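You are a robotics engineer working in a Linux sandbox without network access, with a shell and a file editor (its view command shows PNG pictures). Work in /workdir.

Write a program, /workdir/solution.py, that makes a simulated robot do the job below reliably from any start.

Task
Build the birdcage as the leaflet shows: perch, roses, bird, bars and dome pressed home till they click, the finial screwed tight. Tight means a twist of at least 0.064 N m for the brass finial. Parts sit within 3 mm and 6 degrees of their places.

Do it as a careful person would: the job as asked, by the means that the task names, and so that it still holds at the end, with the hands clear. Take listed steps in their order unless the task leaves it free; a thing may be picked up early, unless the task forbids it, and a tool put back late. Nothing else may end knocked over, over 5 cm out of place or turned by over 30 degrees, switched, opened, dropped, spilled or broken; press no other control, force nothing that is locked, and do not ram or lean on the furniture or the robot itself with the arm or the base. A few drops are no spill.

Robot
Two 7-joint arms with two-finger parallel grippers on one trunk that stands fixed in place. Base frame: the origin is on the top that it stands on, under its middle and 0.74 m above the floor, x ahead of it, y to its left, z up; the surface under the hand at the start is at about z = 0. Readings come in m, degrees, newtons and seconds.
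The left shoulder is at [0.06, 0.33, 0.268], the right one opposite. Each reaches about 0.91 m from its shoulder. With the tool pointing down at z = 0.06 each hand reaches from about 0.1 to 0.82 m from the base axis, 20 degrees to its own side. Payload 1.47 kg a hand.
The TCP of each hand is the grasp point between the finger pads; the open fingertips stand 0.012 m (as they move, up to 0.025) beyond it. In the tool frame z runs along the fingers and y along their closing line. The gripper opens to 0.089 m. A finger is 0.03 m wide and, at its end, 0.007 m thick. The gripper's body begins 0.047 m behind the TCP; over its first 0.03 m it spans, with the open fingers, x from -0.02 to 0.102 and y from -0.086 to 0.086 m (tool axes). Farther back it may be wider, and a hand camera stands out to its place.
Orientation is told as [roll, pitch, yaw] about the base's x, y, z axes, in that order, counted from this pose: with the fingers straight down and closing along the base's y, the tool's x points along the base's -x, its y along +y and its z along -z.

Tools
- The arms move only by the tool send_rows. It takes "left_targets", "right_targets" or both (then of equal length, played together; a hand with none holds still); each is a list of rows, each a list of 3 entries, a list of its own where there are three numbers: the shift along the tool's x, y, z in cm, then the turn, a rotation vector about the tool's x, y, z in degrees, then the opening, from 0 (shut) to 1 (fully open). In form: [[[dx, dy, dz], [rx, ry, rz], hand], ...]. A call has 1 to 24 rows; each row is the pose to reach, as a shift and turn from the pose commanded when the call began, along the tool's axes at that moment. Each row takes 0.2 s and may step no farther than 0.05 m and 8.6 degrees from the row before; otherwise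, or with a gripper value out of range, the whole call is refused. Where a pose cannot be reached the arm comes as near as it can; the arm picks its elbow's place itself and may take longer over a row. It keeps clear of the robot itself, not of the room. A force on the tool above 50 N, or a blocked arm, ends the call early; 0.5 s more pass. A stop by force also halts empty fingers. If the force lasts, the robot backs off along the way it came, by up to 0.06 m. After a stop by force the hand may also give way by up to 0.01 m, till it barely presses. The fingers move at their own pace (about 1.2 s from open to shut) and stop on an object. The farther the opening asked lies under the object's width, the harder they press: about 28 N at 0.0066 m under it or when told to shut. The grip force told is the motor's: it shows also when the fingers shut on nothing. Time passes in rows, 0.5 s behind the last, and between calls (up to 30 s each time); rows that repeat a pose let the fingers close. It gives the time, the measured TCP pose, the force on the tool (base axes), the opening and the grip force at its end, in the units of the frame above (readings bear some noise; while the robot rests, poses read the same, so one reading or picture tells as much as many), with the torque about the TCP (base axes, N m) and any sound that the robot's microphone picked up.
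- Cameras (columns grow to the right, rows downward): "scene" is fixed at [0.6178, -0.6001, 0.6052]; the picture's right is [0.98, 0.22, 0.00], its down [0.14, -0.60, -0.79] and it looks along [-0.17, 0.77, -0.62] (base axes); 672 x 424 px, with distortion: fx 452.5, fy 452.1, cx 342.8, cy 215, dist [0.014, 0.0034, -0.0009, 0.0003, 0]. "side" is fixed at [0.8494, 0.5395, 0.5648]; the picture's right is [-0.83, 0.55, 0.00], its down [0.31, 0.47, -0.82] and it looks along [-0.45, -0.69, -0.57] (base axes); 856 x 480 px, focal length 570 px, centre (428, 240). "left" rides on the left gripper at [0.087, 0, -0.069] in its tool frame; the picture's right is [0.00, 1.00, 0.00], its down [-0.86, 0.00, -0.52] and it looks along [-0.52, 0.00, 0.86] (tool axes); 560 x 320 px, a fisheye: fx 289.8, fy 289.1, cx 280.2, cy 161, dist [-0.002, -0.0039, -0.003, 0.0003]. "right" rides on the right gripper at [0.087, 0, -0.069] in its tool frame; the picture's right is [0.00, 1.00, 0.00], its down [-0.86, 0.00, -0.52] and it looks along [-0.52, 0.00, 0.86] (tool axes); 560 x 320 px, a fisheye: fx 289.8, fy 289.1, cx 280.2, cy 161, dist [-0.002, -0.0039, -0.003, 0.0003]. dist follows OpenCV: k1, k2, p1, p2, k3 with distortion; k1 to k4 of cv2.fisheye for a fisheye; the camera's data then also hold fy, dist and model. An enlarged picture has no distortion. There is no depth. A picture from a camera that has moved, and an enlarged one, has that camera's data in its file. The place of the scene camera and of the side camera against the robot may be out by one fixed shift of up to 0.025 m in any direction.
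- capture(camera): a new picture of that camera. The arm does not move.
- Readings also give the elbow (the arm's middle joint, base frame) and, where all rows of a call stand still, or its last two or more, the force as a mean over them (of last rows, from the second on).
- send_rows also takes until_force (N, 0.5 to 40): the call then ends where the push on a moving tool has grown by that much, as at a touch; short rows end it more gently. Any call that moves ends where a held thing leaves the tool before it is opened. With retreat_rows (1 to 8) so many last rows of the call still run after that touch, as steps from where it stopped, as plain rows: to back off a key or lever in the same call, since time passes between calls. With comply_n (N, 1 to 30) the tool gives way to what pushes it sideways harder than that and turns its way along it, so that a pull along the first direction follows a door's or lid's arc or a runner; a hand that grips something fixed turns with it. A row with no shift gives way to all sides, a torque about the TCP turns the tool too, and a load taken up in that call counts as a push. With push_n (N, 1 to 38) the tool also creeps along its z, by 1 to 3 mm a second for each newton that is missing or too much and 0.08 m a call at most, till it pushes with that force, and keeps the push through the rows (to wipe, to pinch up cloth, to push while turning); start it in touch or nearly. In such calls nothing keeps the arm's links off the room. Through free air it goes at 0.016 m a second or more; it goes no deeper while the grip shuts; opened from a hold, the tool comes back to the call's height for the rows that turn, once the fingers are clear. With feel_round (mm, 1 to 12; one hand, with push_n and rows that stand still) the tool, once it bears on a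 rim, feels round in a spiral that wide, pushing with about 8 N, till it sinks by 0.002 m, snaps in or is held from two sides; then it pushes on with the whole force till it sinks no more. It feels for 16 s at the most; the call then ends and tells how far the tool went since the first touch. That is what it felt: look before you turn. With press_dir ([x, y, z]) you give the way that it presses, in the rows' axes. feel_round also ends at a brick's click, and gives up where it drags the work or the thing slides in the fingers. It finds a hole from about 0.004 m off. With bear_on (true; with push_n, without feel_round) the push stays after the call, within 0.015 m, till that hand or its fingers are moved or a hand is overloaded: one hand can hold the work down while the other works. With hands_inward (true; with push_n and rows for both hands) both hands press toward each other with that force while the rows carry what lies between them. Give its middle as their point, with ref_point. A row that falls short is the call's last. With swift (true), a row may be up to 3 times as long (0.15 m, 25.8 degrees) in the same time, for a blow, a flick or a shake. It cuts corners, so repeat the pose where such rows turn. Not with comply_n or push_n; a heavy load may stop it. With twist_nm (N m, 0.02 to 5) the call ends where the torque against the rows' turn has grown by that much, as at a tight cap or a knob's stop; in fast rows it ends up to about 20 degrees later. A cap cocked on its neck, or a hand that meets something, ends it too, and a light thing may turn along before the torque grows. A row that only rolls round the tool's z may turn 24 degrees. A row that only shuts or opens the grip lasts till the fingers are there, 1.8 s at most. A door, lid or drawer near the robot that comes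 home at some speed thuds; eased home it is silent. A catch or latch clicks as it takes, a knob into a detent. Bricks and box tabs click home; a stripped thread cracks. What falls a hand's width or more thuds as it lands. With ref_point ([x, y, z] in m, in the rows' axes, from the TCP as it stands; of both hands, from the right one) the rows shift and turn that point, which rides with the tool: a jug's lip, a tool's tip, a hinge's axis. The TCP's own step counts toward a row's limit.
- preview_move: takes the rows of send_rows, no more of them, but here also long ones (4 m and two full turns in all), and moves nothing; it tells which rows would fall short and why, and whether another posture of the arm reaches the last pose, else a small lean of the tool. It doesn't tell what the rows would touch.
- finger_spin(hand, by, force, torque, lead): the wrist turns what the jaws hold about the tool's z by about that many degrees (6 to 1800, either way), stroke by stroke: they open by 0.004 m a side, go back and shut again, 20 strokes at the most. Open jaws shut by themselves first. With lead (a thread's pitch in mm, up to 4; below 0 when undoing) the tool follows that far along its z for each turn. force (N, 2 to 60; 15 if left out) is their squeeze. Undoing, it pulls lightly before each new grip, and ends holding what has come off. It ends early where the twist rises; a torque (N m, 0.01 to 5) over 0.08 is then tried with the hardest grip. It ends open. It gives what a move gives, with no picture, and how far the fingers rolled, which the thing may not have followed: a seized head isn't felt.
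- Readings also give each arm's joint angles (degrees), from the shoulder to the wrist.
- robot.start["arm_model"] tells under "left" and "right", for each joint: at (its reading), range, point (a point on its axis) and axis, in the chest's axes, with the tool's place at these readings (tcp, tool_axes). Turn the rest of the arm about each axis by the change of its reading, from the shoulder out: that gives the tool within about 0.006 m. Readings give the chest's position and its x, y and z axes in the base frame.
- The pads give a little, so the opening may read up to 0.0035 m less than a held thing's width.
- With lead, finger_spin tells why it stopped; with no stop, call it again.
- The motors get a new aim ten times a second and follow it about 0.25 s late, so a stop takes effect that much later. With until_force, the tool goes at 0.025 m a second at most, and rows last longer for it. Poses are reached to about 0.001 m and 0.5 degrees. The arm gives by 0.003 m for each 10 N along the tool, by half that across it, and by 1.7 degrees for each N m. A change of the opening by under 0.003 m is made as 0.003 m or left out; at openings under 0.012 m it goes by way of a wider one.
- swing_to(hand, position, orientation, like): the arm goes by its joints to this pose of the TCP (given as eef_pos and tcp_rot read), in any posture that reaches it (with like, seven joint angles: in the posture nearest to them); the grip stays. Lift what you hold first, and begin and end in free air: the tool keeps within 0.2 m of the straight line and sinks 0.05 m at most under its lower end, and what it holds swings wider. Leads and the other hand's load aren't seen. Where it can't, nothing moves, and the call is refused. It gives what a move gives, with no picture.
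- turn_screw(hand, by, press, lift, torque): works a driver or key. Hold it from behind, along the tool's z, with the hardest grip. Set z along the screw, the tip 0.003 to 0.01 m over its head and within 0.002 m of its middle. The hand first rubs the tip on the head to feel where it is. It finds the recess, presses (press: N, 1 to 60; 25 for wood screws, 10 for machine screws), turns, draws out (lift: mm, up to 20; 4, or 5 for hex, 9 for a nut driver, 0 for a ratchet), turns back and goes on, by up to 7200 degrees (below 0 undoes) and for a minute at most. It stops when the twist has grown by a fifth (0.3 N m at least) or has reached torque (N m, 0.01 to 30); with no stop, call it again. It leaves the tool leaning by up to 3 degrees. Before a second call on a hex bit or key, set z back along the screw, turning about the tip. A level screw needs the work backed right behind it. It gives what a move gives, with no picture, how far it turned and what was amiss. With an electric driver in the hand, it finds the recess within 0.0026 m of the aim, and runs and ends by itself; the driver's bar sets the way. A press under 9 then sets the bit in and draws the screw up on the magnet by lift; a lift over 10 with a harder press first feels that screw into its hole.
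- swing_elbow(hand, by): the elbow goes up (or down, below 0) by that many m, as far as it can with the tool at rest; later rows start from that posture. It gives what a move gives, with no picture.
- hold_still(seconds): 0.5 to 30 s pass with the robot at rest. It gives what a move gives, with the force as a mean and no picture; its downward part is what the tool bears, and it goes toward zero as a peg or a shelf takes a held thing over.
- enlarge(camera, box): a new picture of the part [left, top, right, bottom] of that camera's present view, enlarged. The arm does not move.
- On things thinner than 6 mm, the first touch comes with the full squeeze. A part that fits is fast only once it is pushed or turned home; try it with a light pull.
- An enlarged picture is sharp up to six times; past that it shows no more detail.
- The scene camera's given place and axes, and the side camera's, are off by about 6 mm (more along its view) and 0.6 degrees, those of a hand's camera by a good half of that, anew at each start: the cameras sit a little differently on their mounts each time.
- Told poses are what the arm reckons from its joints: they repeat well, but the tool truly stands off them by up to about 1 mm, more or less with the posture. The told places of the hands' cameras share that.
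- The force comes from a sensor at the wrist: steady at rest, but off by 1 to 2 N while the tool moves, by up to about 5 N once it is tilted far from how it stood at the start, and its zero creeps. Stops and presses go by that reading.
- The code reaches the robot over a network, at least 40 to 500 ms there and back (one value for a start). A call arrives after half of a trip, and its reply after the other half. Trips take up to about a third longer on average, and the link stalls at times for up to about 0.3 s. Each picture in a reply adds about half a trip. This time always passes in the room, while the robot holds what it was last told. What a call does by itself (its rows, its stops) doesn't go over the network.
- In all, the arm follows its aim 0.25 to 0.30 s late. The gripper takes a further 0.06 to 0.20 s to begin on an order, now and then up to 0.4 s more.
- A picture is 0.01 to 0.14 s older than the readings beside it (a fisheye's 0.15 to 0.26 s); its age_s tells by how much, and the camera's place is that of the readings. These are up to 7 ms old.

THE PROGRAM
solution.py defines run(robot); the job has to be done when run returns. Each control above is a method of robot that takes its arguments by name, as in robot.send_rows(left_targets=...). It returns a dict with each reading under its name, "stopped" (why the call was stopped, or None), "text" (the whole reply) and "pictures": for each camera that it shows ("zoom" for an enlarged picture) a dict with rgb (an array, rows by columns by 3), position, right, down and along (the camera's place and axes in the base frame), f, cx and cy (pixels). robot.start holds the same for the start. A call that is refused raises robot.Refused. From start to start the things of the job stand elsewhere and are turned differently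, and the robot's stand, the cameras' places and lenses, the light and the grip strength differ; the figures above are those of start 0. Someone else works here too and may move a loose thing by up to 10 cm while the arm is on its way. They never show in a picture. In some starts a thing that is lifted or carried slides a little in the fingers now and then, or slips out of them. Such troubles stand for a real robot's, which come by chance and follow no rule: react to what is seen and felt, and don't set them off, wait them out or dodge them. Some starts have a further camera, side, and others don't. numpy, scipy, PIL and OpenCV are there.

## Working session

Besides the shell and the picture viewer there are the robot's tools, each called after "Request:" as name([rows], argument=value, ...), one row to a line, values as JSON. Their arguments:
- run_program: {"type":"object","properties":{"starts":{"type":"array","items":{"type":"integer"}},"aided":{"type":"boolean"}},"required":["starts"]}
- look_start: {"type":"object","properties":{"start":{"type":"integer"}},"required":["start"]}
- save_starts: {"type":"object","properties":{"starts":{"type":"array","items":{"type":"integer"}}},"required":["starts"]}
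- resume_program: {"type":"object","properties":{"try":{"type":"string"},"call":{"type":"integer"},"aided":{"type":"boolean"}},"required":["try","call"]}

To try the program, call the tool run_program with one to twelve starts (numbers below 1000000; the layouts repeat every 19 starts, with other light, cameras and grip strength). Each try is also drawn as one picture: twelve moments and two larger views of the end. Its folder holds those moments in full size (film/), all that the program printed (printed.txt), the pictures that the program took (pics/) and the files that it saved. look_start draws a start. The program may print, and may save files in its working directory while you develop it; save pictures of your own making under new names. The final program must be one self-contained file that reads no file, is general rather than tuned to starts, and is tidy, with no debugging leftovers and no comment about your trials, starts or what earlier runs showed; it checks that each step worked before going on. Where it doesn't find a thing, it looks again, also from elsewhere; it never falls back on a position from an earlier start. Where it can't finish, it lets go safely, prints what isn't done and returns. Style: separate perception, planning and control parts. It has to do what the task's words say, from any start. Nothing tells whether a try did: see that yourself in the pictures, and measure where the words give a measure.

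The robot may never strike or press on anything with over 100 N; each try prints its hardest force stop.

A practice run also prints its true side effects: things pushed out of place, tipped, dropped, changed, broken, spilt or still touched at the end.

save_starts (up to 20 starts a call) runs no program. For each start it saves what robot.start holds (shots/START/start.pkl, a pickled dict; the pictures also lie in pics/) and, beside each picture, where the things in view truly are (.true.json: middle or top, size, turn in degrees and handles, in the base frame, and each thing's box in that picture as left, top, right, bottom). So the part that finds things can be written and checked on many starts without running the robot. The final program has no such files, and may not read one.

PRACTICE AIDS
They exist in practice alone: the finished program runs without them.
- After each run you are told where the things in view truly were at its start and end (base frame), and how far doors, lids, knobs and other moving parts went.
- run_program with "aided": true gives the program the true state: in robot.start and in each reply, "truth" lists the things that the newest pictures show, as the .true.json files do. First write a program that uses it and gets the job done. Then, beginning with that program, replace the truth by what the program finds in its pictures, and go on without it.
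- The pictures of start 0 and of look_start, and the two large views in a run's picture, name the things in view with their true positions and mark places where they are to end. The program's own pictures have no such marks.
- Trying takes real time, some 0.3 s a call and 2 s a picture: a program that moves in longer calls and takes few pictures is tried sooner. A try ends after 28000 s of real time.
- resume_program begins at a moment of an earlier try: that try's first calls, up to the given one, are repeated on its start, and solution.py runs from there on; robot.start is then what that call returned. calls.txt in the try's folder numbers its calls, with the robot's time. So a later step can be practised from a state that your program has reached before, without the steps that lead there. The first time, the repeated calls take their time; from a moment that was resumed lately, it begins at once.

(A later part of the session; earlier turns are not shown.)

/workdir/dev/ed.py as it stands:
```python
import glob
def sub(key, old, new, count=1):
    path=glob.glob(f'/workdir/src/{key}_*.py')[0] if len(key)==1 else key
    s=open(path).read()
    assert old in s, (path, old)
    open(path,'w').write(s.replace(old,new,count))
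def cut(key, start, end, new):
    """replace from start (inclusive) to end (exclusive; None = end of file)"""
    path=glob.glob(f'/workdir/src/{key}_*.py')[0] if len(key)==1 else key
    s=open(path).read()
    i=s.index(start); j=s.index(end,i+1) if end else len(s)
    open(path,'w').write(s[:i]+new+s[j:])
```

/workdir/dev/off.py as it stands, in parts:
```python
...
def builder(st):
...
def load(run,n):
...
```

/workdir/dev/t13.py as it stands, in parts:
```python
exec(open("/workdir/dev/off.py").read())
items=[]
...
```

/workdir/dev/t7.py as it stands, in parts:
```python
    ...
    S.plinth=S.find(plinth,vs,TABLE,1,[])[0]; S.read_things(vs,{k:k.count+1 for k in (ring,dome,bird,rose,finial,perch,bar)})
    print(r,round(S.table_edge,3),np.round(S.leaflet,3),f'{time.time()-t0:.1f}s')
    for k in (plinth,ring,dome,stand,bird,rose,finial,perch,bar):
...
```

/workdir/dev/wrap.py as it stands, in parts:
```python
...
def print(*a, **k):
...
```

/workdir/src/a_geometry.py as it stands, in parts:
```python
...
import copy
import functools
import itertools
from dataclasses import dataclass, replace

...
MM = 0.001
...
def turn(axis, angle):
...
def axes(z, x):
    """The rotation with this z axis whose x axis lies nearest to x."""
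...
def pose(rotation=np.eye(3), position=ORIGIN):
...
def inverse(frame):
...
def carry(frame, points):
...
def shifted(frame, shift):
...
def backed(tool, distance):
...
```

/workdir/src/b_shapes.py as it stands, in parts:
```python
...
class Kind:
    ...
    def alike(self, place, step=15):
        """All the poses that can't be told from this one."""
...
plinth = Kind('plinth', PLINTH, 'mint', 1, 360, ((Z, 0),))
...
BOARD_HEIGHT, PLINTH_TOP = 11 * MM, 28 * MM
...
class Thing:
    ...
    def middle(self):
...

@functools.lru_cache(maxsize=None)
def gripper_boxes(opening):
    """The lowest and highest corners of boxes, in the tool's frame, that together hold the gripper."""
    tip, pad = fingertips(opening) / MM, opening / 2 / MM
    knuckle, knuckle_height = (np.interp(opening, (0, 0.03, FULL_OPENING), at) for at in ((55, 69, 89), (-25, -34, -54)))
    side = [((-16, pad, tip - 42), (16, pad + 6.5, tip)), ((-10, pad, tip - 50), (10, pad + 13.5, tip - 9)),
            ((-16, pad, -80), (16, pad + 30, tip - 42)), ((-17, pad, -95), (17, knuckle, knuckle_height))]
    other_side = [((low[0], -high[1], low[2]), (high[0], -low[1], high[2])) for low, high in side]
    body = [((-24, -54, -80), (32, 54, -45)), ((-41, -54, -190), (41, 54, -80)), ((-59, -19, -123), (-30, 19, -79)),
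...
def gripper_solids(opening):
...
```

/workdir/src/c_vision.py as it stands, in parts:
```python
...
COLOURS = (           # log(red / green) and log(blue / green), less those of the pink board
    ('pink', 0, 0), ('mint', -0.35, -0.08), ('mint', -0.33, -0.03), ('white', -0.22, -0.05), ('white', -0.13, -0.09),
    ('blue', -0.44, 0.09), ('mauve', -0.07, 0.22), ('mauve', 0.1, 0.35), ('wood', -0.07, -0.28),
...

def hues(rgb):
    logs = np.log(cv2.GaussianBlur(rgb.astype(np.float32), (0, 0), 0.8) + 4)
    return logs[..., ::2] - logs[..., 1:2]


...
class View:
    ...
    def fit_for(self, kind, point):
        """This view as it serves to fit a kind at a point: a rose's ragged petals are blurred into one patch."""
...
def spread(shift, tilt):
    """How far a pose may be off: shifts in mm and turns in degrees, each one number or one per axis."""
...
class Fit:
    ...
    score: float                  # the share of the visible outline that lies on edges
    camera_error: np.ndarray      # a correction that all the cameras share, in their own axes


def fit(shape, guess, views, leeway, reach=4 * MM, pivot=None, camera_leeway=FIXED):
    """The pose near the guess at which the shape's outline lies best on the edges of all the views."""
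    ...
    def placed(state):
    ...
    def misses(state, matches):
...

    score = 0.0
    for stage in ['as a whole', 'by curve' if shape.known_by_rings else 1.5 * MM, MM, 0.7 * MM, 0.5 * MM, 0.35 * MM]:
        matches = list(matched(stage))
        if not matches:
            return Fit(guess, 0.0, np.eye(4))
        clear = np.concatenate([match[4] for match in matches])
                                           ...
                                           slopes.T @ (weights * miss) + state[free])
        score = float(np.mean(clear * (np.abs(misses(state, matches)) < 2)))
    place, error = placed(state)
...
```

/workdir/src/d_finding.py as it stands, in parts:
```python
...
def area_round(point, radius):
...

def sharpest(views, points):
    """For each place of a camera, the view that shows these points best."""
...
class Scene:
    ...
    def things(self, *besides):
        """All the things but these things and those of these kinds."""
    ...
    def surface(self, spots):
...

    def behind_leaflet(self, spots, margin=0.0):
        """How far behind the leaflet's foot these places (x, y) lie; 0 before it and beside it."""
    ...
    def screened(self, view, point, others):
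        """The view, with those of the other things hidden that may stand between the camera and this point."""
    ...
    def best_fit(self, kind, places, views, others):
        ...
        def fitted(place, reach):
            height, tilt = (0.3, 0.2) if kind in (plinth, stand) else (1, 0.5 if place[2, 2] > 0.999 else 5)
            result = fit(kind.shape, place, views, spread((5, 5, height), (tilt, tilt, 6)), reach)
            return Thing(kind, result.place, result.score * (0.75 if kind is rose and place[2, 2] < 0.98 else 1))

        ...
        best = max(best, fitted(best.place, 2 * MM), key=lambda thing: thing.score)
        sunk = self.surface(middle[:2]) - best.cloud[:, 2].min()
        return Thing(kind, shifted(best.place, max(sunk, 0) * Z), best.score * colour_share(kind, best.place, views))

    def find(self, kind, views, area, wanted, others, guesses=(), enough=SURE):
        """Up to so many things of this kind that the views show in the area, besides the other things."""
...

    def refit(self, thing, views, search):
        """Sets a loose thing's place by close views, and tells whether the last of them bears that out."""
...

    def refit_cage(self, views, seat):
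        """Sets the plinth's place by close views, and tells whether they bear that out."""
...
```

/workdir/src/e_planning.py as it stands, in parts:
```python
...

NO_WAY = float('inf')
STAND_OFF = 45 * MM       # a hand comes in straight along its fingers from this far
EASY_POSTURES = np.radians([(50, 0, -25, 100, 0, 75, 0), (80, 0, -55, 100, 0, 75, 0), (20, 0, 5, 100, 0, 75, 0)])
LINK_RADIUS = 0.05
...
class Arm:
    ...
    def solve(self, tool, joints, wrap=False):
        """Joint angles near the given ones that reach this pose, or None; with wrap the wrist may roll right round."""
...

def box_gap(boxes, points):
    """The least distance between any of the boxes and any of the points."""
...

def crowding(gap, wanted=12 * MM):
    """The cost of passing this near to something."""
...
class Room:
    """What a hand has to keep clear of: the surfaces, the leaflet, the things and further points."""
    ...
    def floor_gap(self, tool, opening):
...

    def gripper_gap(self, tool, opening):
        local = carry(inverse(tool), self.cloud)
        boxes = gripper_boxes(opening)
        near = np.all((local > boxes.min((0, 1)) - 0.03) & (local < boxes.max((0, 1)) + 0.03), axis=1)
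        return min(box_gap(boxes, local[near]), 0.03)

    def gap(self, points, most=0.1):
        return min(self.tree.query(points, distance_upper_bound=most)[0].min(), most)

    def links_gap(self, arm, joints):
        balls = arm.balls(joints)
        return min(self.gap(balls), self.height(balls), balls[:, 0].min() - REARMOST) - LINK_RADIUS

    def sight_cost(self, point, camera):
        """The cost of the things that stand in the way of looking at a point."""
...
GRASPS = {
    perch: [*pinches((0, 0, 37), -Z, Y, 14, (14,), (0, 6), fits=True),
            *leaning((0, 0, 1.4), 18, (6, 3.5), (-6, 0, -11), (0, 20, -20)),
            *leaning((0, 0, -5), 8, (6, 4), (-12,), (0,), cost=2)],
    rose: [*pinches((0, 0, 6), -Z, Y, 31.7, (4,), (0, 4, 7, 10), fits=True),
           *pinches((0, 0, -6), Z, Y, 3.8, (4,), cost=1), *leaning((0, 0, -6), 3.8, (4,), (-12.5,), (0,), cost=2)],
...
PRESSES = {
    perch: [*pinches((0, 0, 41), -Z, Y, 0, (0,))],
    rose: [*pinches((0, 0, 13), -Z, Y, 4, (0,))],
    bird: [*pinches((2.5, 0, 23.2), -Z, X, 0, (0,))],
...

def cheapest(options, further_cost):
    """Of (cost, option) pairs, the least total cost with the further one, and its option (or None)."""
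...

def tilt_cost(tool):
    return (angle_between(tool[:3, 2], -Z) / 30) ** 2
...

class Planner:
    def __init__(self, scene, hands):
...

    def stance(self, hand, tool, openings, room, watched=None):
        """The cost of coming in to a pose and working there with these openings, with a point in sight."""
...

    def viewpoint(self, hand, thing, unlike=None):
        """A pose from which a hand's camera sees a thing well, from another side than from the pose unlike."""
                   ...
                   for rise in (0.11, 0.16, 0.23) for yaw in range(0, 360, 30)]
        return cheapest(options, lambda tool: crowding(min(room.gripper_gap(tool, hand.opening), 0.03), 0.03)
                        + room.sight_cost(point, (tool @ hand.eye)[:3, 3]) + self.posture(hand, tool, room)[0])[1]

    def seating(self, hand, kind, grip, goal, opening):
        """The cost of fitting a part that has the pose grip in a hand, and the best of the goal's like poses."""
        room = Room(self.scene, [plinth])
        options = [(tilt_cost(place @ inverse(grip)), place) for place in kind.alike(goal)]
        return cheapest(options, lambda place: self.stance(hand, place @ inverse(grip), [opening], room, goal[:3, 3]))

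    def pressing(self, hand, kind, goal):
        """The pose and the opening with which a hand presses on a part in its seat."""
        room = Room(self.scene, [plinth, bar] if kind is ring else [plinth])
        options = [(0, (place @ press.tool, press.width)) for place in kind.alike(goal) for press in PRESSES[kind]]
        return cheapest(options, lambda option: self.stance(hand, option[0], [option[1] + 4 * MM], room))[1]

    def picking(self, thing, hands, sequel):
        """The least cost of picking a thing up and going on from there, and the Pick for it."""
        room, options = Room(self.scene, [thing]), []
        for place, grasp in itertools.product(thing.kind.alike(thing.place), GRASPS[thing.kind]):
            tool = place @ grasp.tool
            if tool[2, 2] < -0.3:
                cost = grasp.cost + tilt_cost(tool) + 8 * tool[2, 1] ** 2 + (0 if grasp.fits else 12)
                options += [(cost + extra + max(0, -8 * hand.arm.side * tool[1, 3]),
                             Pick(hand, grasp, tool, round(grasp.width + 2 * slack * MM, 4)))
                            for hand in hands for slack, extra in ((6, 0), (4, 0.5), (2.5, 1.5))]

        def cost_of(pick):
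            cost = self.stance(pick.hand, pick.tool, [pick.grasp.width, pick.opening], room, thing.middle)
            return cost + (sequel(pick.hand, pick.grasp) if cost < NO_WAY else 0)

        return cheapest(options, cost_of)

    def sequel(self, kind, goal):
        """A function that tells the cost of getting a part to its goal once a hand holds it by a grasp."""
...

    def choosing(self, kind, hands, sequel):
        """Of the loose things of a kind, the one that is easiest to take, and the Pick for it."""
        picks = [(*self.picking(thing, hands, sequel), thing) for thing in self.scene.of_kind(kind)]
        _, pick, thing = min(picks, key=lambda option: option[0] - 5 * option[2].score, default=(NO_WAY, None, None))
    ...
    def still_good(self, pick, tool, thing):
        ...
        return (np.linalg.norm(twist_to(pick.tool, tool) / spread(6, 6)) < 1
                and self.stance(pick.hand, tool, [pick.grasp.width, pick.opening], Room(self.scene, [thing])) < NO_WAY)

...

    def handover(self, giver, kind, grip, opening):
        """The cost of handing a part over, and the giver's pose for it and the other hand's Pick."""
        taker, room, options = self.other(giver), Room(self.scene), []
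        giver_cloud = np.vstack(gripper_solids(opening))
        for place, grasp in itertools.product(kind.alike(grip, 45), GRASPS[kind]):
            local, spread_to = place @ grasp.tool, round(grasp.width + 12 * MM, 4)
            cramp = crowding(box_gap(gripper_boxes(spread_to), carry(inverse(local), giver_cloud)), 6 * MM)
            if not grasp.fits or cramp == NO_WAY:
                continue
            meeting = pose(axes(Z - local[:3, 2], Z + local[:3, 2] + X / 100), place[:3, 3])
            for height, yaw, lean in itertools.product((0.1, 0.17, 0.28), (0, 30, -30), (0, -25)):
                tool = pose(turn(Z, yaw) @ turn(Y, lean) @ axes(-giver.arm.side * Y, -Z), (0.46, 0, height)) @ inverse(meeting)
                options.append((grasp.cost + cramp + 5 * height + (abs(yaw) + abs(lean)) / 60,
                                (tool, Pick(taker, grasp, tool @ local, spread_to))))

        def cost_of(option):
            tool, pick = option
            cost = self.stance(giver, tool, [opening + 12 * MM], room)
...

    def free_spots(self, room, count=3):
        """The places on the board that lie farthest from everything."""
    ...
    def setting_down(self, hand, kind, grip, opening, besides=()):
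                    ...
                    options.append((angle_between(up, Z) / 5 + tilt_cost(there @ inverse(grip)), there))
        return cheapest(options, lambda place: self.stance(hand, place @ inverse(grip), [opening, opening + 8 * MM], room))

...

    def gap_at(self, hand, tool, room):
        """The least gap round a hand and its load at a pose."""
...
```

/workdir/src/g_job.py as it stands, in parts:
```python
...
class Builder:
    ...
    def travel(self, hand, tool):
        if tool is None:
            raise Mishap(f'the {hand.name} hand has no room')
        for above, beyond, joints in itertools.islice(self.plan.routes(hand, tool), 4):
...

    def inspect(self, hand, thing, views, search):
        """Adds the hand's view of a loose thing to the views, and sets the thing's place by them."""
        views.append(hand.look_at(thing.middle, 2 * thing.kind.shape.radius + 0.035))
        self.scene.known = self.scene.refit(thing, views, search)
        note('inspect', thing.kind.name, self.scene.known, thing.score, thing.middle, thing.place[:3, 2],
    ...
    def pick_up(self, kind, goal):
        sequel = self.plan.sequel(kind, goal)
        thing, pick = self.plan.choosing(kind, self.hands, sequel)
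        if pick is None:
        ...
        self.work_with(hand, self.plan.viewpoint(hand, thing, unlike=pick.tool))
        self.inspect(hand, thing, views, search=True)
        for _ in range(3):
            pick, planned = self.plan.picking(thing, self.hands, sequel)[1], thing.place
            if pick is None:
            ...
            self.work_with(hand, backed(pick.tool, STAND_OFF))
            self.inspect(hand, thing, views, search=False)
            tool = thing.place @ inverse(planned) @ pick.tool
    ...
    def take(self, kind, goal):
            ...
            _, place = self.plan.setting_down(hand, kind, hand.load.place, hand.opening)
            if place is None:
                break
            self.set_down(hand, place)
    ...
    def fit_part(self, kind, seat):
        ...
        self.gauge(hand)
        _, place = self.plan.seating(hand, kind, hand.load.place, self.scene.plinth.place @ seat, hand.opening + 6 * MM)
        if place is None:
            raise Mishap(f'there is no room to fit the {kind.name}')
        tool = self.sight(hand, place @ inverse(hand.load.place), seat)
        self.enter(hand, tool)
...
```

View /workdir/v/a.png

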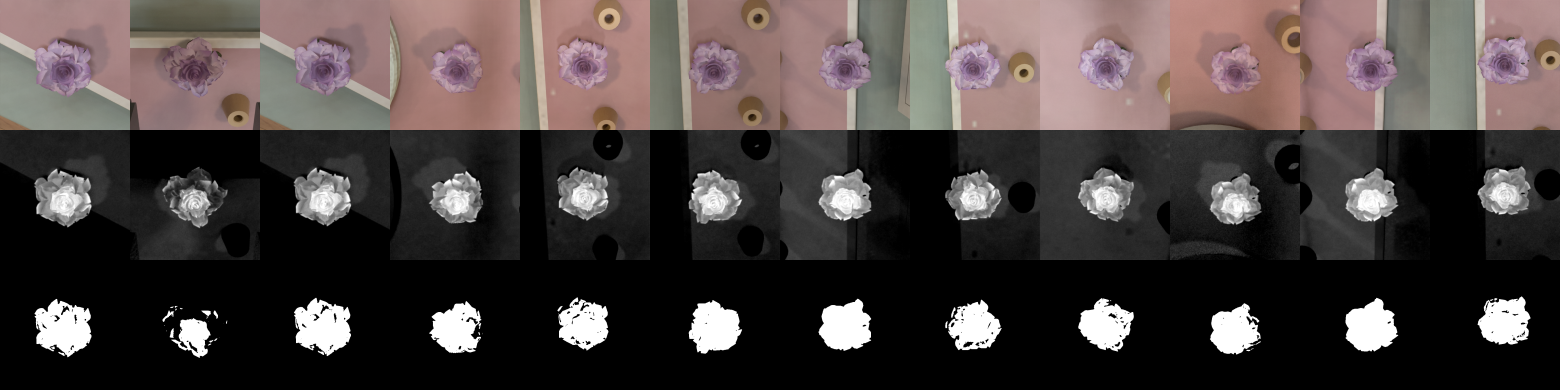

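```bash
cd /workdir; PYTHONPATH=dev python3 - <<'E'
from ed import *
sub('a','import functools\n','import functools\nimport heapq\n')
cut('c',"    ('pink', 0, 0),",'\n\ndef hues',"""    ('pink', 0, 0), ('pink', 0.09, -0.01), ('mint', -0.35, -0.08), ('mint', -0.33, -0.03), ('white', -0.22, -0.05),
    ('white', -0.13, -0.09), ('blue', -0.44, 0.09), ('mauve', -0.07, 0.22), ('mauve', 0.1, 0.14), ('mauve', 0.1, 0.35),
    ('wood', -0.07, -0.28), ('wood', 0.04, -0.38), ('brass', 0, -0.8))
""")
sub('c','''    camera_error: np.ndarray ''','''    last_score: float             # that share in the last of the views
    camera_error: np.ndarray ''')
sub('c','''    score = 0.0
    for stage in''','''    for stage in''')
sub('c','return Fit(guess, 0.0, np.eye(4))','return Fit(guess, 0.0, 0.0, np.eye(4))')
cut('c','        score = float(np.mean(clear',None,'''    on_edges = clear * (np.abs(misses(state, matches)) < 2)
    in_last = on_edges[-len(matches[-1][1]):].mean() if matches[-1][0] is views[-1] else 0.0
    place, error = placed(state)
    return Fit(place, on_edges.mean(), in_last, error)
''')
cut('d','    def refit(self, thing','    def refit_cage','''    def find_again(self, thing, view):
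        """Looks for a loose thing round its place in a close view, and tells whether it is there."""
        found = self.find(thing.kind, [view], area_round(thing.middle, 0.03), 1, self.things(thing), [thing.place], 0.6)
        if found:
            thing.place, thing.score = found[0].place, found[0].score
        return bool(found)

    def refit(self, thing, views):
        """Sets a loose thing's place by close views, and tells whether the last of them bears that out."""
        views = [self.screened(view, thing.middle, self.things(thing)).fit_for(thing.kind, thing.middle) for view in views]
        result = fit(thing.kind.shape, thing.place, views[-3:], leeway_of(thing.kind, thing.place), 4 * MM)
        if result.last_score > 0.3:
            thing.place = self.unsunk(thing.kind, result.place)
        return result.last_score > 0.3

''')
sub('d','''            height, tilt = (0.3, 0.2) if kind in (plinth, stand) else (1, 0.5 if place[2, 2] > 0.999 else 5)
            result = fit(kind.shape, place, views, spread((5, 5, height), (tilt, tilt, 6)), reach)
''','''            result = fit(kind.shape, place, views, leeway_of(kind, place), reach)
''')
sub('d','''        sunk = self.surface(middle[:2]) - best.cloud[:, 2].min()
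        return Thing(kind, shifted(best.place, max(sunk, 0) * Z), best.score''','''        return Thing(kind, self.unsunk(kind, best.place), best.score''')
sub('d','''    def behind_leaflet(''','''    def unsunk(self, kind, place):
        """This pose, raised if the kind would reach below the surface there."""
        cloud = carry(place, kind.shape.cloud)
        return shifted(place, max(self.surface(cloud.mean(0)[:2]) - cloud[:, 2].min(), 0) * Z)

    def behind_leaflet(''')
sub('d','''def sharpest(''','''def leeway_of(kind, place):
    """How far a resting thing may be off a guess; one that stands upright hardly leans."""
    height, tilt = (0.3, 0.2) if kind in (plinth, stand) else (1, 0.5 if place[2, 2] > 0.999 else 5)
    return spread((5, 5, height), (tilt, tilt, 6))


def sharpest(''')
sub('g','def inspect(self, hand, thing, views, search):','def inspect(self, hand, thing, views):')
sub('g','self.scene.refit(thing, views, search)','self.scene.refit(thing, views) if len(views) > 1 else self.scene.find_again(thing, views[0])')
sub('g',', search=True)',')'); sub('g',', search=False)',')')

# planner
cut('e','def cheapest(','def tilt_cost','''def cheapest(options, *further):
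    """The least cost among (cost, option) pairs and its option, or None. Further costs are added as they are needed."""
    queue = [(cost, index, 0, option) for index, (cost, option) in enumerate(options) if cost < NO_WAY]
    heapq.heapify(queue)
    while queue:
        cost, index, done, option = heapq.heappop(queue)
        if done == len(further):
            return cost + done * GOOD_ENOUGH, option
        cost += further[done](option) - GOOD_ENOUGH
        if cost < NO_WAY:
            heapq.heappush(queue, (cost, index, done + 1, option))
    return NO_WAY, None


''')
sub('e',"NO_WAY = float('inf')\n","NO_WAY = float('inf')\nGOOD_ENOUGH = 0.25        # a search doesn't go on for a saving as small as this\n")
cut('e','def box_gap(','def crowding','''def box_gap(opening, points, most=0.03):
    """The least distance, up to most, between the gripper and points that are told in the tool's frame."""
    points = np.column_stack([points[:, 0], np.abs(points[:, 1]), points[:, 2]])
    for low, high in np.delete(gripper_boxes(opening), np.s_[4:8], axis=0):
        near = points[(points[:, 2] > low[2] - most) & (points[:, 2] < high[2] + most) & (points[:, 1] < high[1] + most)]
        outside = np.maximum(np.maximum(low - near, near - high), 0)
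        most = min(most, np.sqrt(np.einsum('ij,ij->i', outside, outside).min(initial=1)))
    return most


''')
cut('e','    def gripper_gap(','    def gap(','''    def gripper_gap(self, tool, opening):
        local = carry(inverse(tool), self.cloud)
        return box_gap(opening, local[(local[:, 2] < 0.06) & (np.abs(local[:, 1]) < 0.12) & (np.abs(local[:, 0]) < 0.15)])

    def squeeze(self, tool, *openings):
        """The cost of the tightness in which a gripper comes in to a pose and works there with these openings."""
        if min(self.floor_gap(tool, opening) for opening in openings) < 1.2 * MM:
            return NO_WAY
        cost = crowding(self.gripper_gap(tool, max(openings)))
        for distance in (0.02, STAND_OFF) if cost < NO_WAY else ():
            cost = max(cost, crowding(self.gripper_gap(backed(tool, distance), max(openings))))
        return cost

''')
cut('e','    def stance(','    def viewpoint(','''    def stance(self, hand, tool, room, watched=None):
        """The cost of the posture in which a hand comes in to a pose, with a point in sight."""
        strain, joints = self.posture(hand, backed(tool, STAND_OFF), room)
        if joints is None or hand.arm.solve(tool, joints) is None:
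            return NO_WAY
        return strain + (0 if watched is None else room.sight_cost(watched, (backed(tool, STAND_OFF) @ hand.eye)[:3, 3]))

''')
sub('e','''lambda tool: crowding(min(room.gripper_gap(tool, hand.opening), 0.03), 0.03)
                        + room.sight_cost(point, (tool @ hand.eye)[:3, 3]) + self.posture(hand, tool, room)[0])[1]''',
'''lambda tool: room.sight_cost(point, (tool @ hand.eye)[:3, 3]),
                        lambda tool: crowding(room.gripper_gap(tool, hand.opening), 0.03),
                        lambda tool: self.posture(hand, tool, room)[0])[1]''')
cut('e','    def seating(','    def sequel(','''    def seating(self, hand, kind, grip, goal, opening):
        """The cost of fitting a part that has the pose grip in a hand, and the tool's pose for it."""
        room, tools = Room(self.scene, [plinth]), [place @ inverse(grip) for place in kind.alike(goal)]
        return cheapest([(tilt_cost(tool), tool) for tool in tools], lambda tool: room.squeeze(tool, opening),
                        lambda tool: self.stance(hand, tool, room, goal[:3, 3]))

    def pressing(self, hand, kind, goal):
        """The pose and the opening with which a hand presses on a part in its seat."""
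        room = Room(self.scene, [plinth, bar] if kind is ring else [plinth])
        options = [(0, replace(press, tool=place @ press.tool)) for place in kind.alike(goal) for press in PRESSES[kind]]
        return cheapest(options, lambda press: room.squeeze(press.tool, press.width + 4 * MM),
                        lambda press: self.stance(hand, press.tool, room))[1]

    def picking(self, thing, sequel):
        """The least cost of picking a thing up and going on from there, and the Pick for it."""
        room, options = Room(self.scene, [thing]), []
        for place, grasp in itertools.product(thing.kind.alike(thing.place), GRASPS[thing.kind]):
            tool = place @ grasp.tool
            if tool[2, 2] < -0.3:
                cost = grasp.cost + tilt_cost(tool) + 8 * tool[2, 1] ** 2 + (0 if grasp.fits else 12)
                options += [(cost + extra + max(0, -8 * hand.arm.side * tool[1, 3]),
                             Pick(hand, grasp, tool, round(grasp.width + 2 * slack * MM, 4)))
                            for hand in self.hands for slack, extra in ((6, 0), (4, 0.5), (2.5, 1.5))]
        return cheapest(options, lambda pick: room.squeeze(pick.tool, pick.grasp.width, pick.opening),
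                        lambda pick: self.stance(pick.hand, pick.tool, room, thing.middle),
                        lambda pick: sequel(pick.hand, pick.grasp))

''')
sub('e','def choosing(self, kind, hands, sequel):','def choosing(self, kind, sequel):')
sub('e','self.picking(thing, hands, sequel)','self.picking(thing, sequel)')
sub('e','self.stance(pick.hand, tool, [pick.grasp.width, pick.opening], Room(self.scene, [thing])) < NO_WAY)','Room(self.scene, [thing]).squeeze(tool, pick.grasp.width, pick.opening) < NO_WAY)')
cut('e','    def handover(','    def free_spots(','''    def handover(self, giver, kind, grip, opening):
        """The cost of handing a part over, and the giver's pose for it and the other hand's Pick."""
        taker, room, options = self.other(giver), Room(self.scene), []
        giver_cloud = np.vstack(gripper_solids(opening))
        for place, grasp in itertools.product(kind.alike(grip, 45), [grasp for grasp in GRASPS[kind] if grasp.fits]):
            local, spread_to = place @ grasp.tool, round(grasp.width + 12 * MM, 4)
            cramp = crowding(box_gap(spread_to, carry(inverse(local), giver_cloud), 6 * MM), 6 * MM)
            if cramp < NO_WAY:
                meeting = inverse(pose(axes(Z - local[:3, 2], Z + local[:3, 2] + X / 100), place[:3, 3]))
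                for cost, spot in meeting_spots(giver.arm.side):
                    options.append((grasp.cost + cramp + cost, (spot @ meeting, Pick(taker, grasp, spot @ meeting @ local, spread_to))))
        return cheapest(options, lambda option: crowding(room.gap(carry(option[0] @ grip, kind.shape.cloud)), 0.03),
                        lambda option: room.squeeze(option[0], opening + 12 * MM) + room.squeeze(option[1].tool, option[1].opening),
                        lambda option: self.stance(giver, option[0], room) + self.stance(taker, option[1].tool, room))

''')
sub('e','class Planner:','''@functools.lru_cache(maxsize=None)
def meeting_spots(side):
    """Costs and poses for a handover: z points from the giver to the taker, x halfway between their fingers."""
    return [(5 * height + (abs(yaw) + abs(lean)) / 60, pose(turn(Z, yaw) @ turn(Y, lean) @ axes(-side * Y, -Z), (0.46, 0, height)))
            for height, yaw, lean in itertools.product((0.1, 0.17, 0.28), (0, 30, -30), (0, -25))]


class Planner:''')
sub('e','''        return cheapest(options, lambda place: self.stance(hand, place @ inverse(grip), [opening, opening + 8 * MM], room))''','''        return cheapest(options, lambda place: room.squeeze(place @ inverse(grip), opening, opening + 8 * MM),
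                        lambda place: self.stance(hand, place @ inverse(grip), room))''')
cut('e','''        def cost_of(option):
            point, shown, watching = option''','    def gap_at(','''        def view_cost(option):
            point, along = option[0], (option[2] @ watcher.eye)[:3, 2]
            behind = np.linspace(point - 0.2 * along, point + along * (point[2] - BOARD_HEIGHT) / -along[2], 50)
            return min(crowding(room.gap(behind), 0.025), 2) + crowding(room.gap(point[None]), 0.04)

        def poses(option):
            return [(watcher, option[2])] + [(hand, tool) for tool in option[1]]

        return cheapest(options, view_cost,
                        lambda option: sum(crowding(room.gripper_gap(tool, who.opening), 0.025) for who, tool in poses(option)),
                        lambda option: sum(self.posture(who, tool, room)[0] for who, tool in poses(option)) / 2)[1]

''')
sub('g','self.plan.choosing(kind, self.hands, sequel)','self.plan.choosing(kind, sequel)')
sub('g','self.plan.picking(thing, self.hands, sequel)','self.plan.picking(thing, sequel)')
sub('g','''        _, place = self.plan.seating(''','''        _, tool = self.plan.seating(''')
sub('g','''        if place is None:
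            raise Mishap(f'there is no room to fit''','''        if tool is None:
            raise Mishap(f'there is no room to fit''')
sub('g','self.sight(hand, place @ inverse(hand.load.place), seat)','self.sight(hand, tool, seat)')
E
cat > dev/t10.py <<'E'
exec(open("/workdir/dev/off.py").read())
for st in ('018_start4/state_0055.pkl','018_start18/state_0055.pkl'):
  b=builder(st)
  for kind,seat in [STEPS[i] for i in (0,1,3,4)]:
    t0=time.time(); goal=b.scene.plinth.place@seat
    seq=b.plan.sequel(kind,goal); thing,pick=b.plan.choosing(kind,seq)
    print(kind.name,pick and (pick.hand.name,GRASPS[kind].index(pick.grasp),pick.grasp.fits,pick.tool[:3,2],pick.opening,seq(pick.hand,pick.grasp)),f'{time.time()-t0:.1f}',seq.cache_info())
E
cd dev; python3 t10.py
```

```text
perch ('right', 10, False, array([ 0.2198, -0.102 , -0.9702]), 0.03, np.float64(0.6227286069168939)) 2.6 CacheInfo(hits=1, misses=2, maxsize=None, currsize=2)
rose ('right', 0, True, array([-0.    , -0.0001, -1.    ]), 0.0437, np.float64(0.38471963879695414)) 0.2 CacheInfo(hits=1, misses=2, maxsize=None, currsize=2)
bird ('right', 0, True, array([ 0.0024,  0.001 , -1.    ]), 0.034, np.float64(0.3071129478999348)) 0.0 CacheInfo(hits=1, misses=1, maxsize=None, currsize=1)
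bar ('right', 1, True, array([-0.0078, -0.002 , -1.    ]), 0.024, np.float64(0.08035006930260791)) 0.2 CacheInfo(hits=5, misses=4, maxsize=None, currsize=4)
perch ('right', 1, True, array([ 0.0034,  0.0016, -1.    ]), 0.026, np.float64(0.1938067917862542)) 0.0 CacheInfo(hits=1, misses=1, maxsize=None, currsize=1)
rose ('left', 0, True, array([ 0.0006,  0.0007, -1.    ]), 0.0437, np.float64(0.34051786347134116)) 0.1 CacheInfo(hits=1, misses=2, maxsize=None, currsize=2)
bird ('right', 36, False, array([-0.3097, -0.0021, -0.9508]), 0.0158, np.float64(0.6202612350961759)) 0.4 CacheInfo(hits=1, misses=2, maxsize=None, currsize=2)
bar ('right', 1, True, array([-0.0032, -0.0015, -1.    ]), 0.024, np.float64(0.08039208133242315)) 0.2 CacheInfo(hits=5, misses=4, maxsize=None, currsize=4)
```

```bash
cd /workdir && ls && wc -l src/*.py && cat src/a_geometry.py src/b_shapes.py
```

```text
L
build.py
dev
dump.py
grid.py
pics
runs
shots
solution.py
src
start0
v
x
   97 src/a_geometry.py
  171 src/b_shapes.py
  290 src/c_vision.py
  284 src/d_finding.py
  423 src/e_planning.py
  193 src/f_control.py
  276 src/g_job.py
 1734 total
"""Builds the birdcage: perch, roses, bird, bars, ring, dome and finial, in the leaflet's order.

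The file has six parts: geometry, the shapes of the parts, perception, planning, control and the job.
Lengths are in metres and angles in degrees, except in the shapes, which are given in millimetres.
"""
import copy
import functools
import heapq
import itertools
from dataclasses import dataclass, replace

import cv2
import numpy as np
from scipy.spatial import cKDTree
from scipy.spatial.transform import Rotation

# ======================================================================================================
# Geometry: a pose is a 4 x 4 matrix
# ======================================================================================================

MM = 0.001
X, Y, Z = np.eye(3)
ORIGIN = np.zeros(3)
FINGERS_DOWN = np.diag([-1.0, 1.0, -1.0])


def unit(vector):
    vector = np.asarray(vector, float)
    return vector / np.linalg.norm(vector)


def turn(axis, angle):
    return cv2.Rodrigues(unit(axis) * np.radians(angle))[0]


def turn_vector(rotation):
    return Rotation.from_matrix(rotation).as_rotvec()


def heading(angle):
    return turn(Z, angle)[:, 0]


def bearing(vector):
    return np.degrees(np.arctan2(vector[1], vector[0]))


def angle_between(a, b):
    return np.degrees(np.arccos(np.clip(unit(a) @ unit(b), -1, 1)))


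def axes(z, x):
    """The rotation with this z axis whose x axis lies nearest to x."""
    z = unit(z)
    x = unit(x - z * (z @ x))
    return np.column_stack([x, np.cross(z, x), z])


def pose(rotation=np.eye(3), position=ORIGIN):
    result = np.eye(4)
    result[:3, :3], result[:3, 3] = rotation, position
    return result


def inverse(frame):
    return pose(frame[:3, :3].T, -frame[:3, :3].T @ frame[:3, 3])


def carry(frame, points):
    return np.asarray(points) @ frame[:3, :3].T + frame[:3, 3]


def shifted(frame, shift):
    return pose(frame[:3, :3], frame[:3, 3] + shift)


def twisted(frame, twist, pivot):
    """The frame shifted by twist[:3] and turned about the pivot by the rotation vector twist[3:]."""
    rotation = cv2.Rodrigues(np.asarray(twist[3:], float))[0]
    return pose(rotation, pivot - rotation @ pivot + twist[:3]) @ frame


def twist_to(start, end):
    """The shift and the rotation vector, about the start's origin, that lead from one pose to another."""
    return np.r_[end[:3, 3] - start[:3, 3], turn_vector(end[:3, :3] @ start[:3, :3].T)]


def between(start, end, share):
    return twisted(start, twist_to(start, end) * share, start[:3, 3])


def fingers_down(position, yaw):
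    return pose(turn(Z, yaw) @ FINGERS_DOWN, position)


def backed(tool, distance):
    return shifted(tool, -distance * tool[:3, 2])


# ======================================================================================================
# Shapes: unions of convex solids, each given by points on its surface. A part's origin is the middle of
# the face with which it bears on its seat, and its z axis points up when it is fitted.
# ======================================================================================================

class Shape:
    """solids make the outline; each of the rings is a centre and the radii of level circles that show there."""

    def __init__(self, solids, rings=()):
        self.solids = [np.asarray(solid) * MM for solid in solids]
        self.rings = [(np.array(centre) * MM, np.array(radii) * MM) for centre, *radii in rings]
        self.known_by_rings = len(rings) > 4
        points = np.vstack(self.solids)
        self.middle = (points.min(0) + points.max(0)) / 2
        self.radius = np.linalg.norm(points - self.middle, axis=1).max()
        self.cloud = thinned(points, 2 * MM)
        self.outlined_up_to = points[:, 2].max() + MM

    def foot(self):
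        """This shape with only its peg and the face that it bears on outlined."""
        foot = copy.copy(self)
        foot.outlined_up_to = 0.5 * MM
        return foot


def thinned(points, spacing):
    return points[np.unique(np.round(points / spacing), axis=0, return_index=True)[1]]


def circle(radius, height, count=48):
    angles = np.linspace(0, 2 * np.pi, count, endpoint=False)
    return np.column_stack([radius * np.cos(angles), radius * np.sin(angles), np.full(count, height)])


def lathe(*profile, count=48):
    """A convex solid of revolution through these (height, radius) pairs."""
    heights, radii = np.array(profile, float).T
    levels = np.union1d(heights, np.arange(heights[0], heights[-1], 4))
    return np.vstack([circle(np.interp(z, heights, radii), z, count) for z in levels])


def ellipsoid(centre, radii, pitch=0, count=500):
    heights = np.linspace(-1, 1, count)
    angles = np.arange(count) * np.pi * (3 - np.sqrt(5))
    widths = np.sqrt(1 - heights ** 2)
    ball = np.column_stack([widths * np.cos(angles), widths * np.sin(angles), heights])
    return (ball * radii) @ turn(Y, pitch).T + centre


def rod(start, end, radius, end_radius=None):
    along = np.subtract(end, start)
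    profile = (0, radius), (np.linalg.norm(along), radius if end_radius is None else end_radius)
    return carry(pose(axes(along, Y), start), lathe(*profile, count=16))


def block(low, high, spacing):
    """Points on the faces of a box."""
    ticks = [np.linspace(a, b, int(abs(b - a) / spacing) + 2) for a, b in zip(low, high)]
    points = np.stack(np.meshgrid(*ticks), axis=-1).reshape(-1, 3)
    return points[np.any((points == low) | (points == high), axis=1)]


def annulus(inner, outer, bottom, top, pieces=24):
    edges = [circle(radius, z, 4 * pieces) for radius in (inner, outer) for z in (bottom, top)]
    return [np.vstack([np.roll(edge, -4 * piece, 0)[:5] for edge in edges]) for piece in range(pieces)]


def spun(points, angles):
    return [np.asarray(points) @ turn(Z, angle).T for angle in angles]


# The plinth's x axis points to the side on which the roses stand.
BAR_ANGLES = 22.5 + 45 * np.arange(8)
BAR_HOLES = spun([52, 0, 0], BAR_ANGLES)
ROSE_HOLES = [np.array([19.9, side * 21, 0]) for side in (-1, 1)]

PLINTH = Shape([np.vstack([lathe((-17, 63), (-4, 63), (0, 60.5), count=96)] + [circle(r, 0) for r in range(5, 60, 5)])],
               [(ORIGIN, 4.15, 5.55)] + [(hole, 2.2, 3.65) for hole in ROSE_HOLES]
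               + [(hole, 3.1, 4.55) for hole in BAR_HOLES])
PERCH = Shape([lathe((-10, 2.9), (-8.9, 3.95), (0, 3.95)), lathe((0, 9), (2.8, 9), (6.5, 5)),
               lathe((6.5, 5), (16.4, 6.75), (29.5, 5)), lathe((29.5, 5), (33.5, 7), (40, 7), (41, 6.1))])
ROSE = Shape([lathe((-9, 1.1), (-7.9, 1.9), (0, 1.9)), lathe((0, 4.8), (1, 5)),
              lathe((1.5, 13), (4, 15), (10, 13), (13, 7))])
BIRD = Shape([lathe((-9, 1.1), (-7.9, 1.9), (0, 1.9)), lathe((0, 5), (3, 5)),
              ellipsoid((0, 0, 12.2), (17.4, 10.8, 11)), ellipsoid((-12.3, 0, 24.2), (7.45, 7.45, 7.45)),
              rod((-18, 0, 24.2), (-24.7, 0, 24.2), 2, 0.2), ellipsoid((20, 0, 20), (11.9, 5.9, 2.2), -32)]
             + [ellipsoid((3.4, side * 8.3, 14.5), (11.5, 3, 5.2), -14) for side in (-1, 1)])
BAR = Shape([lathe((-10, 2), (-9, 2.95), (0, 2.95)), lathe((0, 5), (3.7, 5), (6.5, 3.2)), lathe((6.5, 3), (88, 3)),
             lathe((88, 3), (93, 6), (99.3, 6), (100, 5.3)), lathe((100, 2.95), (107, 2.95), (110, 1.5))])
RING = Shape(annulus(43, 61, 0, 9), [((0, 0, 9), 43.3), ((0, 0, 9), 60.5)]
             + [(hole + (0, 0, 9), 3.4) for hole in BAR_HOLES])
RIB = [(45 * np.cos(angle), 0, 3.3 + 45 * np.sin(angle)) for angle in np.radians(np.linspace(0, 78, 7))]
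DOME = Shape(annulus(40, 42.8, -7, 0) + annulus(40, 48, 0, 3.2)
             + [piece for ends in zip(RIB, RIB[1:]) for piece in spun(rod(*ends, 1.6), BAR_ANGLES)]
             + [lathe((45, 11), (61, 11), (62, 10)), lathe((62, 3), (70, 3), (71, 2.2))],
             [((0, 0, 3.2), 40), ((0, 0, 62), 10), ((0, 0, 71), 2.2)])
FINIAL = Shape([lathe((0, 9.3), (3, 12), (12, 12), (22, 3)), lathe((22, 3), (27, 1))])
STAND = Shape([lathe((-14, 9), (0, 6.5))], [(ORIGIN, 6.5)])


@dataclass(frozen=True, eq=False)
class Kind:
    name: str
    shape: Shape
    colour: str
    count: int
    period: int          # the turn about its z axis after which it looks the same; 0 for a round thing
    rests: tuple         # the ways it may rest: (what is up in its own frame, mm above the surface)
    peg: float = 0.0     # how far it reaches into its seat

    def alike(self, place, step=15):
        """All the poses that can't be told from this one."""
        if not self.period:
            place = pose(axes(place[:3, 2], Z + X / 20), place[:3, 3])
        return [place @ pose(turn(Z, angle)) for angle in range(0, 360, self.period or step)]


plinth = Kind('plinth', PLINTH, 'mint', 1, 360, ((Z, 0),))
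ring = Kind('ring', RING, 'mint', 1, 45, ((Z, 8), (Z, 0)), 10 * MM)
dome = Kind('dome', DOME, 'white', 1, 45, ((Z, 0),), 7 * MM)
bird = Kind('bird', BIRD, 'blue', 1, 360,
            ((Z, 5), *(((-0.07, side * 0.94, tilt), 0) for side in (-1, 1) for tilt in (-0.35, 0.35))), 9 * MM)
rose = Kind('rose', ROSE, 'mauve', 2, 0, ((Z, 0), (Z, 5), ((0.65, 0, 0.76), 0), (-Z, 0)), 9 * MM)
finial = Kind('finial', FINIAL, 'brass', 1, 0, ((Z, 0), (X, 0), ((0.79, 0, -0.61), 0)), 9 * MM)
perch = Kind('perch', PERCH, 'wood', 1, 0, (((1, 0, -0.055), 0),), 10 * MM)
bar = Kind('bar', BAR, 'white', 8, 0, ((X, 0),), 10 * MM)
stand = Kind('stand', STAND, 'wood', 24, 0, ((Z, 0),))

BOARD_HEIGHT, PLINTH_TOP = 11 * MM, 28 * MM
LEAFLET_HEIGHT, LEAFLET_SLOPE = 0.27, 1.45
FULL_OPENING = 0.0888


@dataclass(eq=False)
class Thing:
    kind: Kind
    place: np.ndarray
    score: float = 0.0

    @property
    def middle(self):
        return carry(self.place, self.kind.shape.middle)

    @property
    def cloud(self):
        return carry(self.place, self.kind.shape.cloud)


def fingertips(opening):
    """How far the fingertips stand beyond the tool's centre point; the fingers swing on 55 mm links."""
    return np.sqrt(0.055 ** 2 - (opening / 2 - 0.0089) ** 2) - 0.03


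@functools.lru_cache(maxsize=None)
def gripper_boxes(opening):
    """The lowest and highest corners of boxes, in the tool's frame, that together hold the gripper."""
    tip, pad = fingertips(opening) / MM, opening / 2 / MM
    knuckle, knuckle_height = (np.interp(opening, (0, 0.03, FULL_OPENING), at) for at in ((55, 69, 89), (-25, -34, -54)))
    side = [((-16, pad, tip - 42), (16, pad + 6.5, tip)), ((-10, pad, tip - 50), (10, pad + 13.5, tip - 9)),
            ((-16, pad, -80), (16, pad + 30, tip - 42)), ((-17, pad, -95), (17, knuckle, knuckle_height))]
    other_side = [((low[0], -high[1], low[2]), (high[0], -low[1], high[2])) for low, high in side]
    body = [((-24, -54, -80), (32, 54, -45)), ((-41, -54, -190), (41, 54, -80)), ((-59, -19, -123), (-30, 19, -79)),
            ((30, -16, -130), (80, 16, -85)), ((74, -16, -105), (112, 16, -64))]
    return np.array(side + other_side + body) * MM


@functools.lru_cache(maxsize=None)
def gripper_solids(opening):
    return [block(low, high, 6 * MM) for low, high in gripper_boxes(opening)]
```

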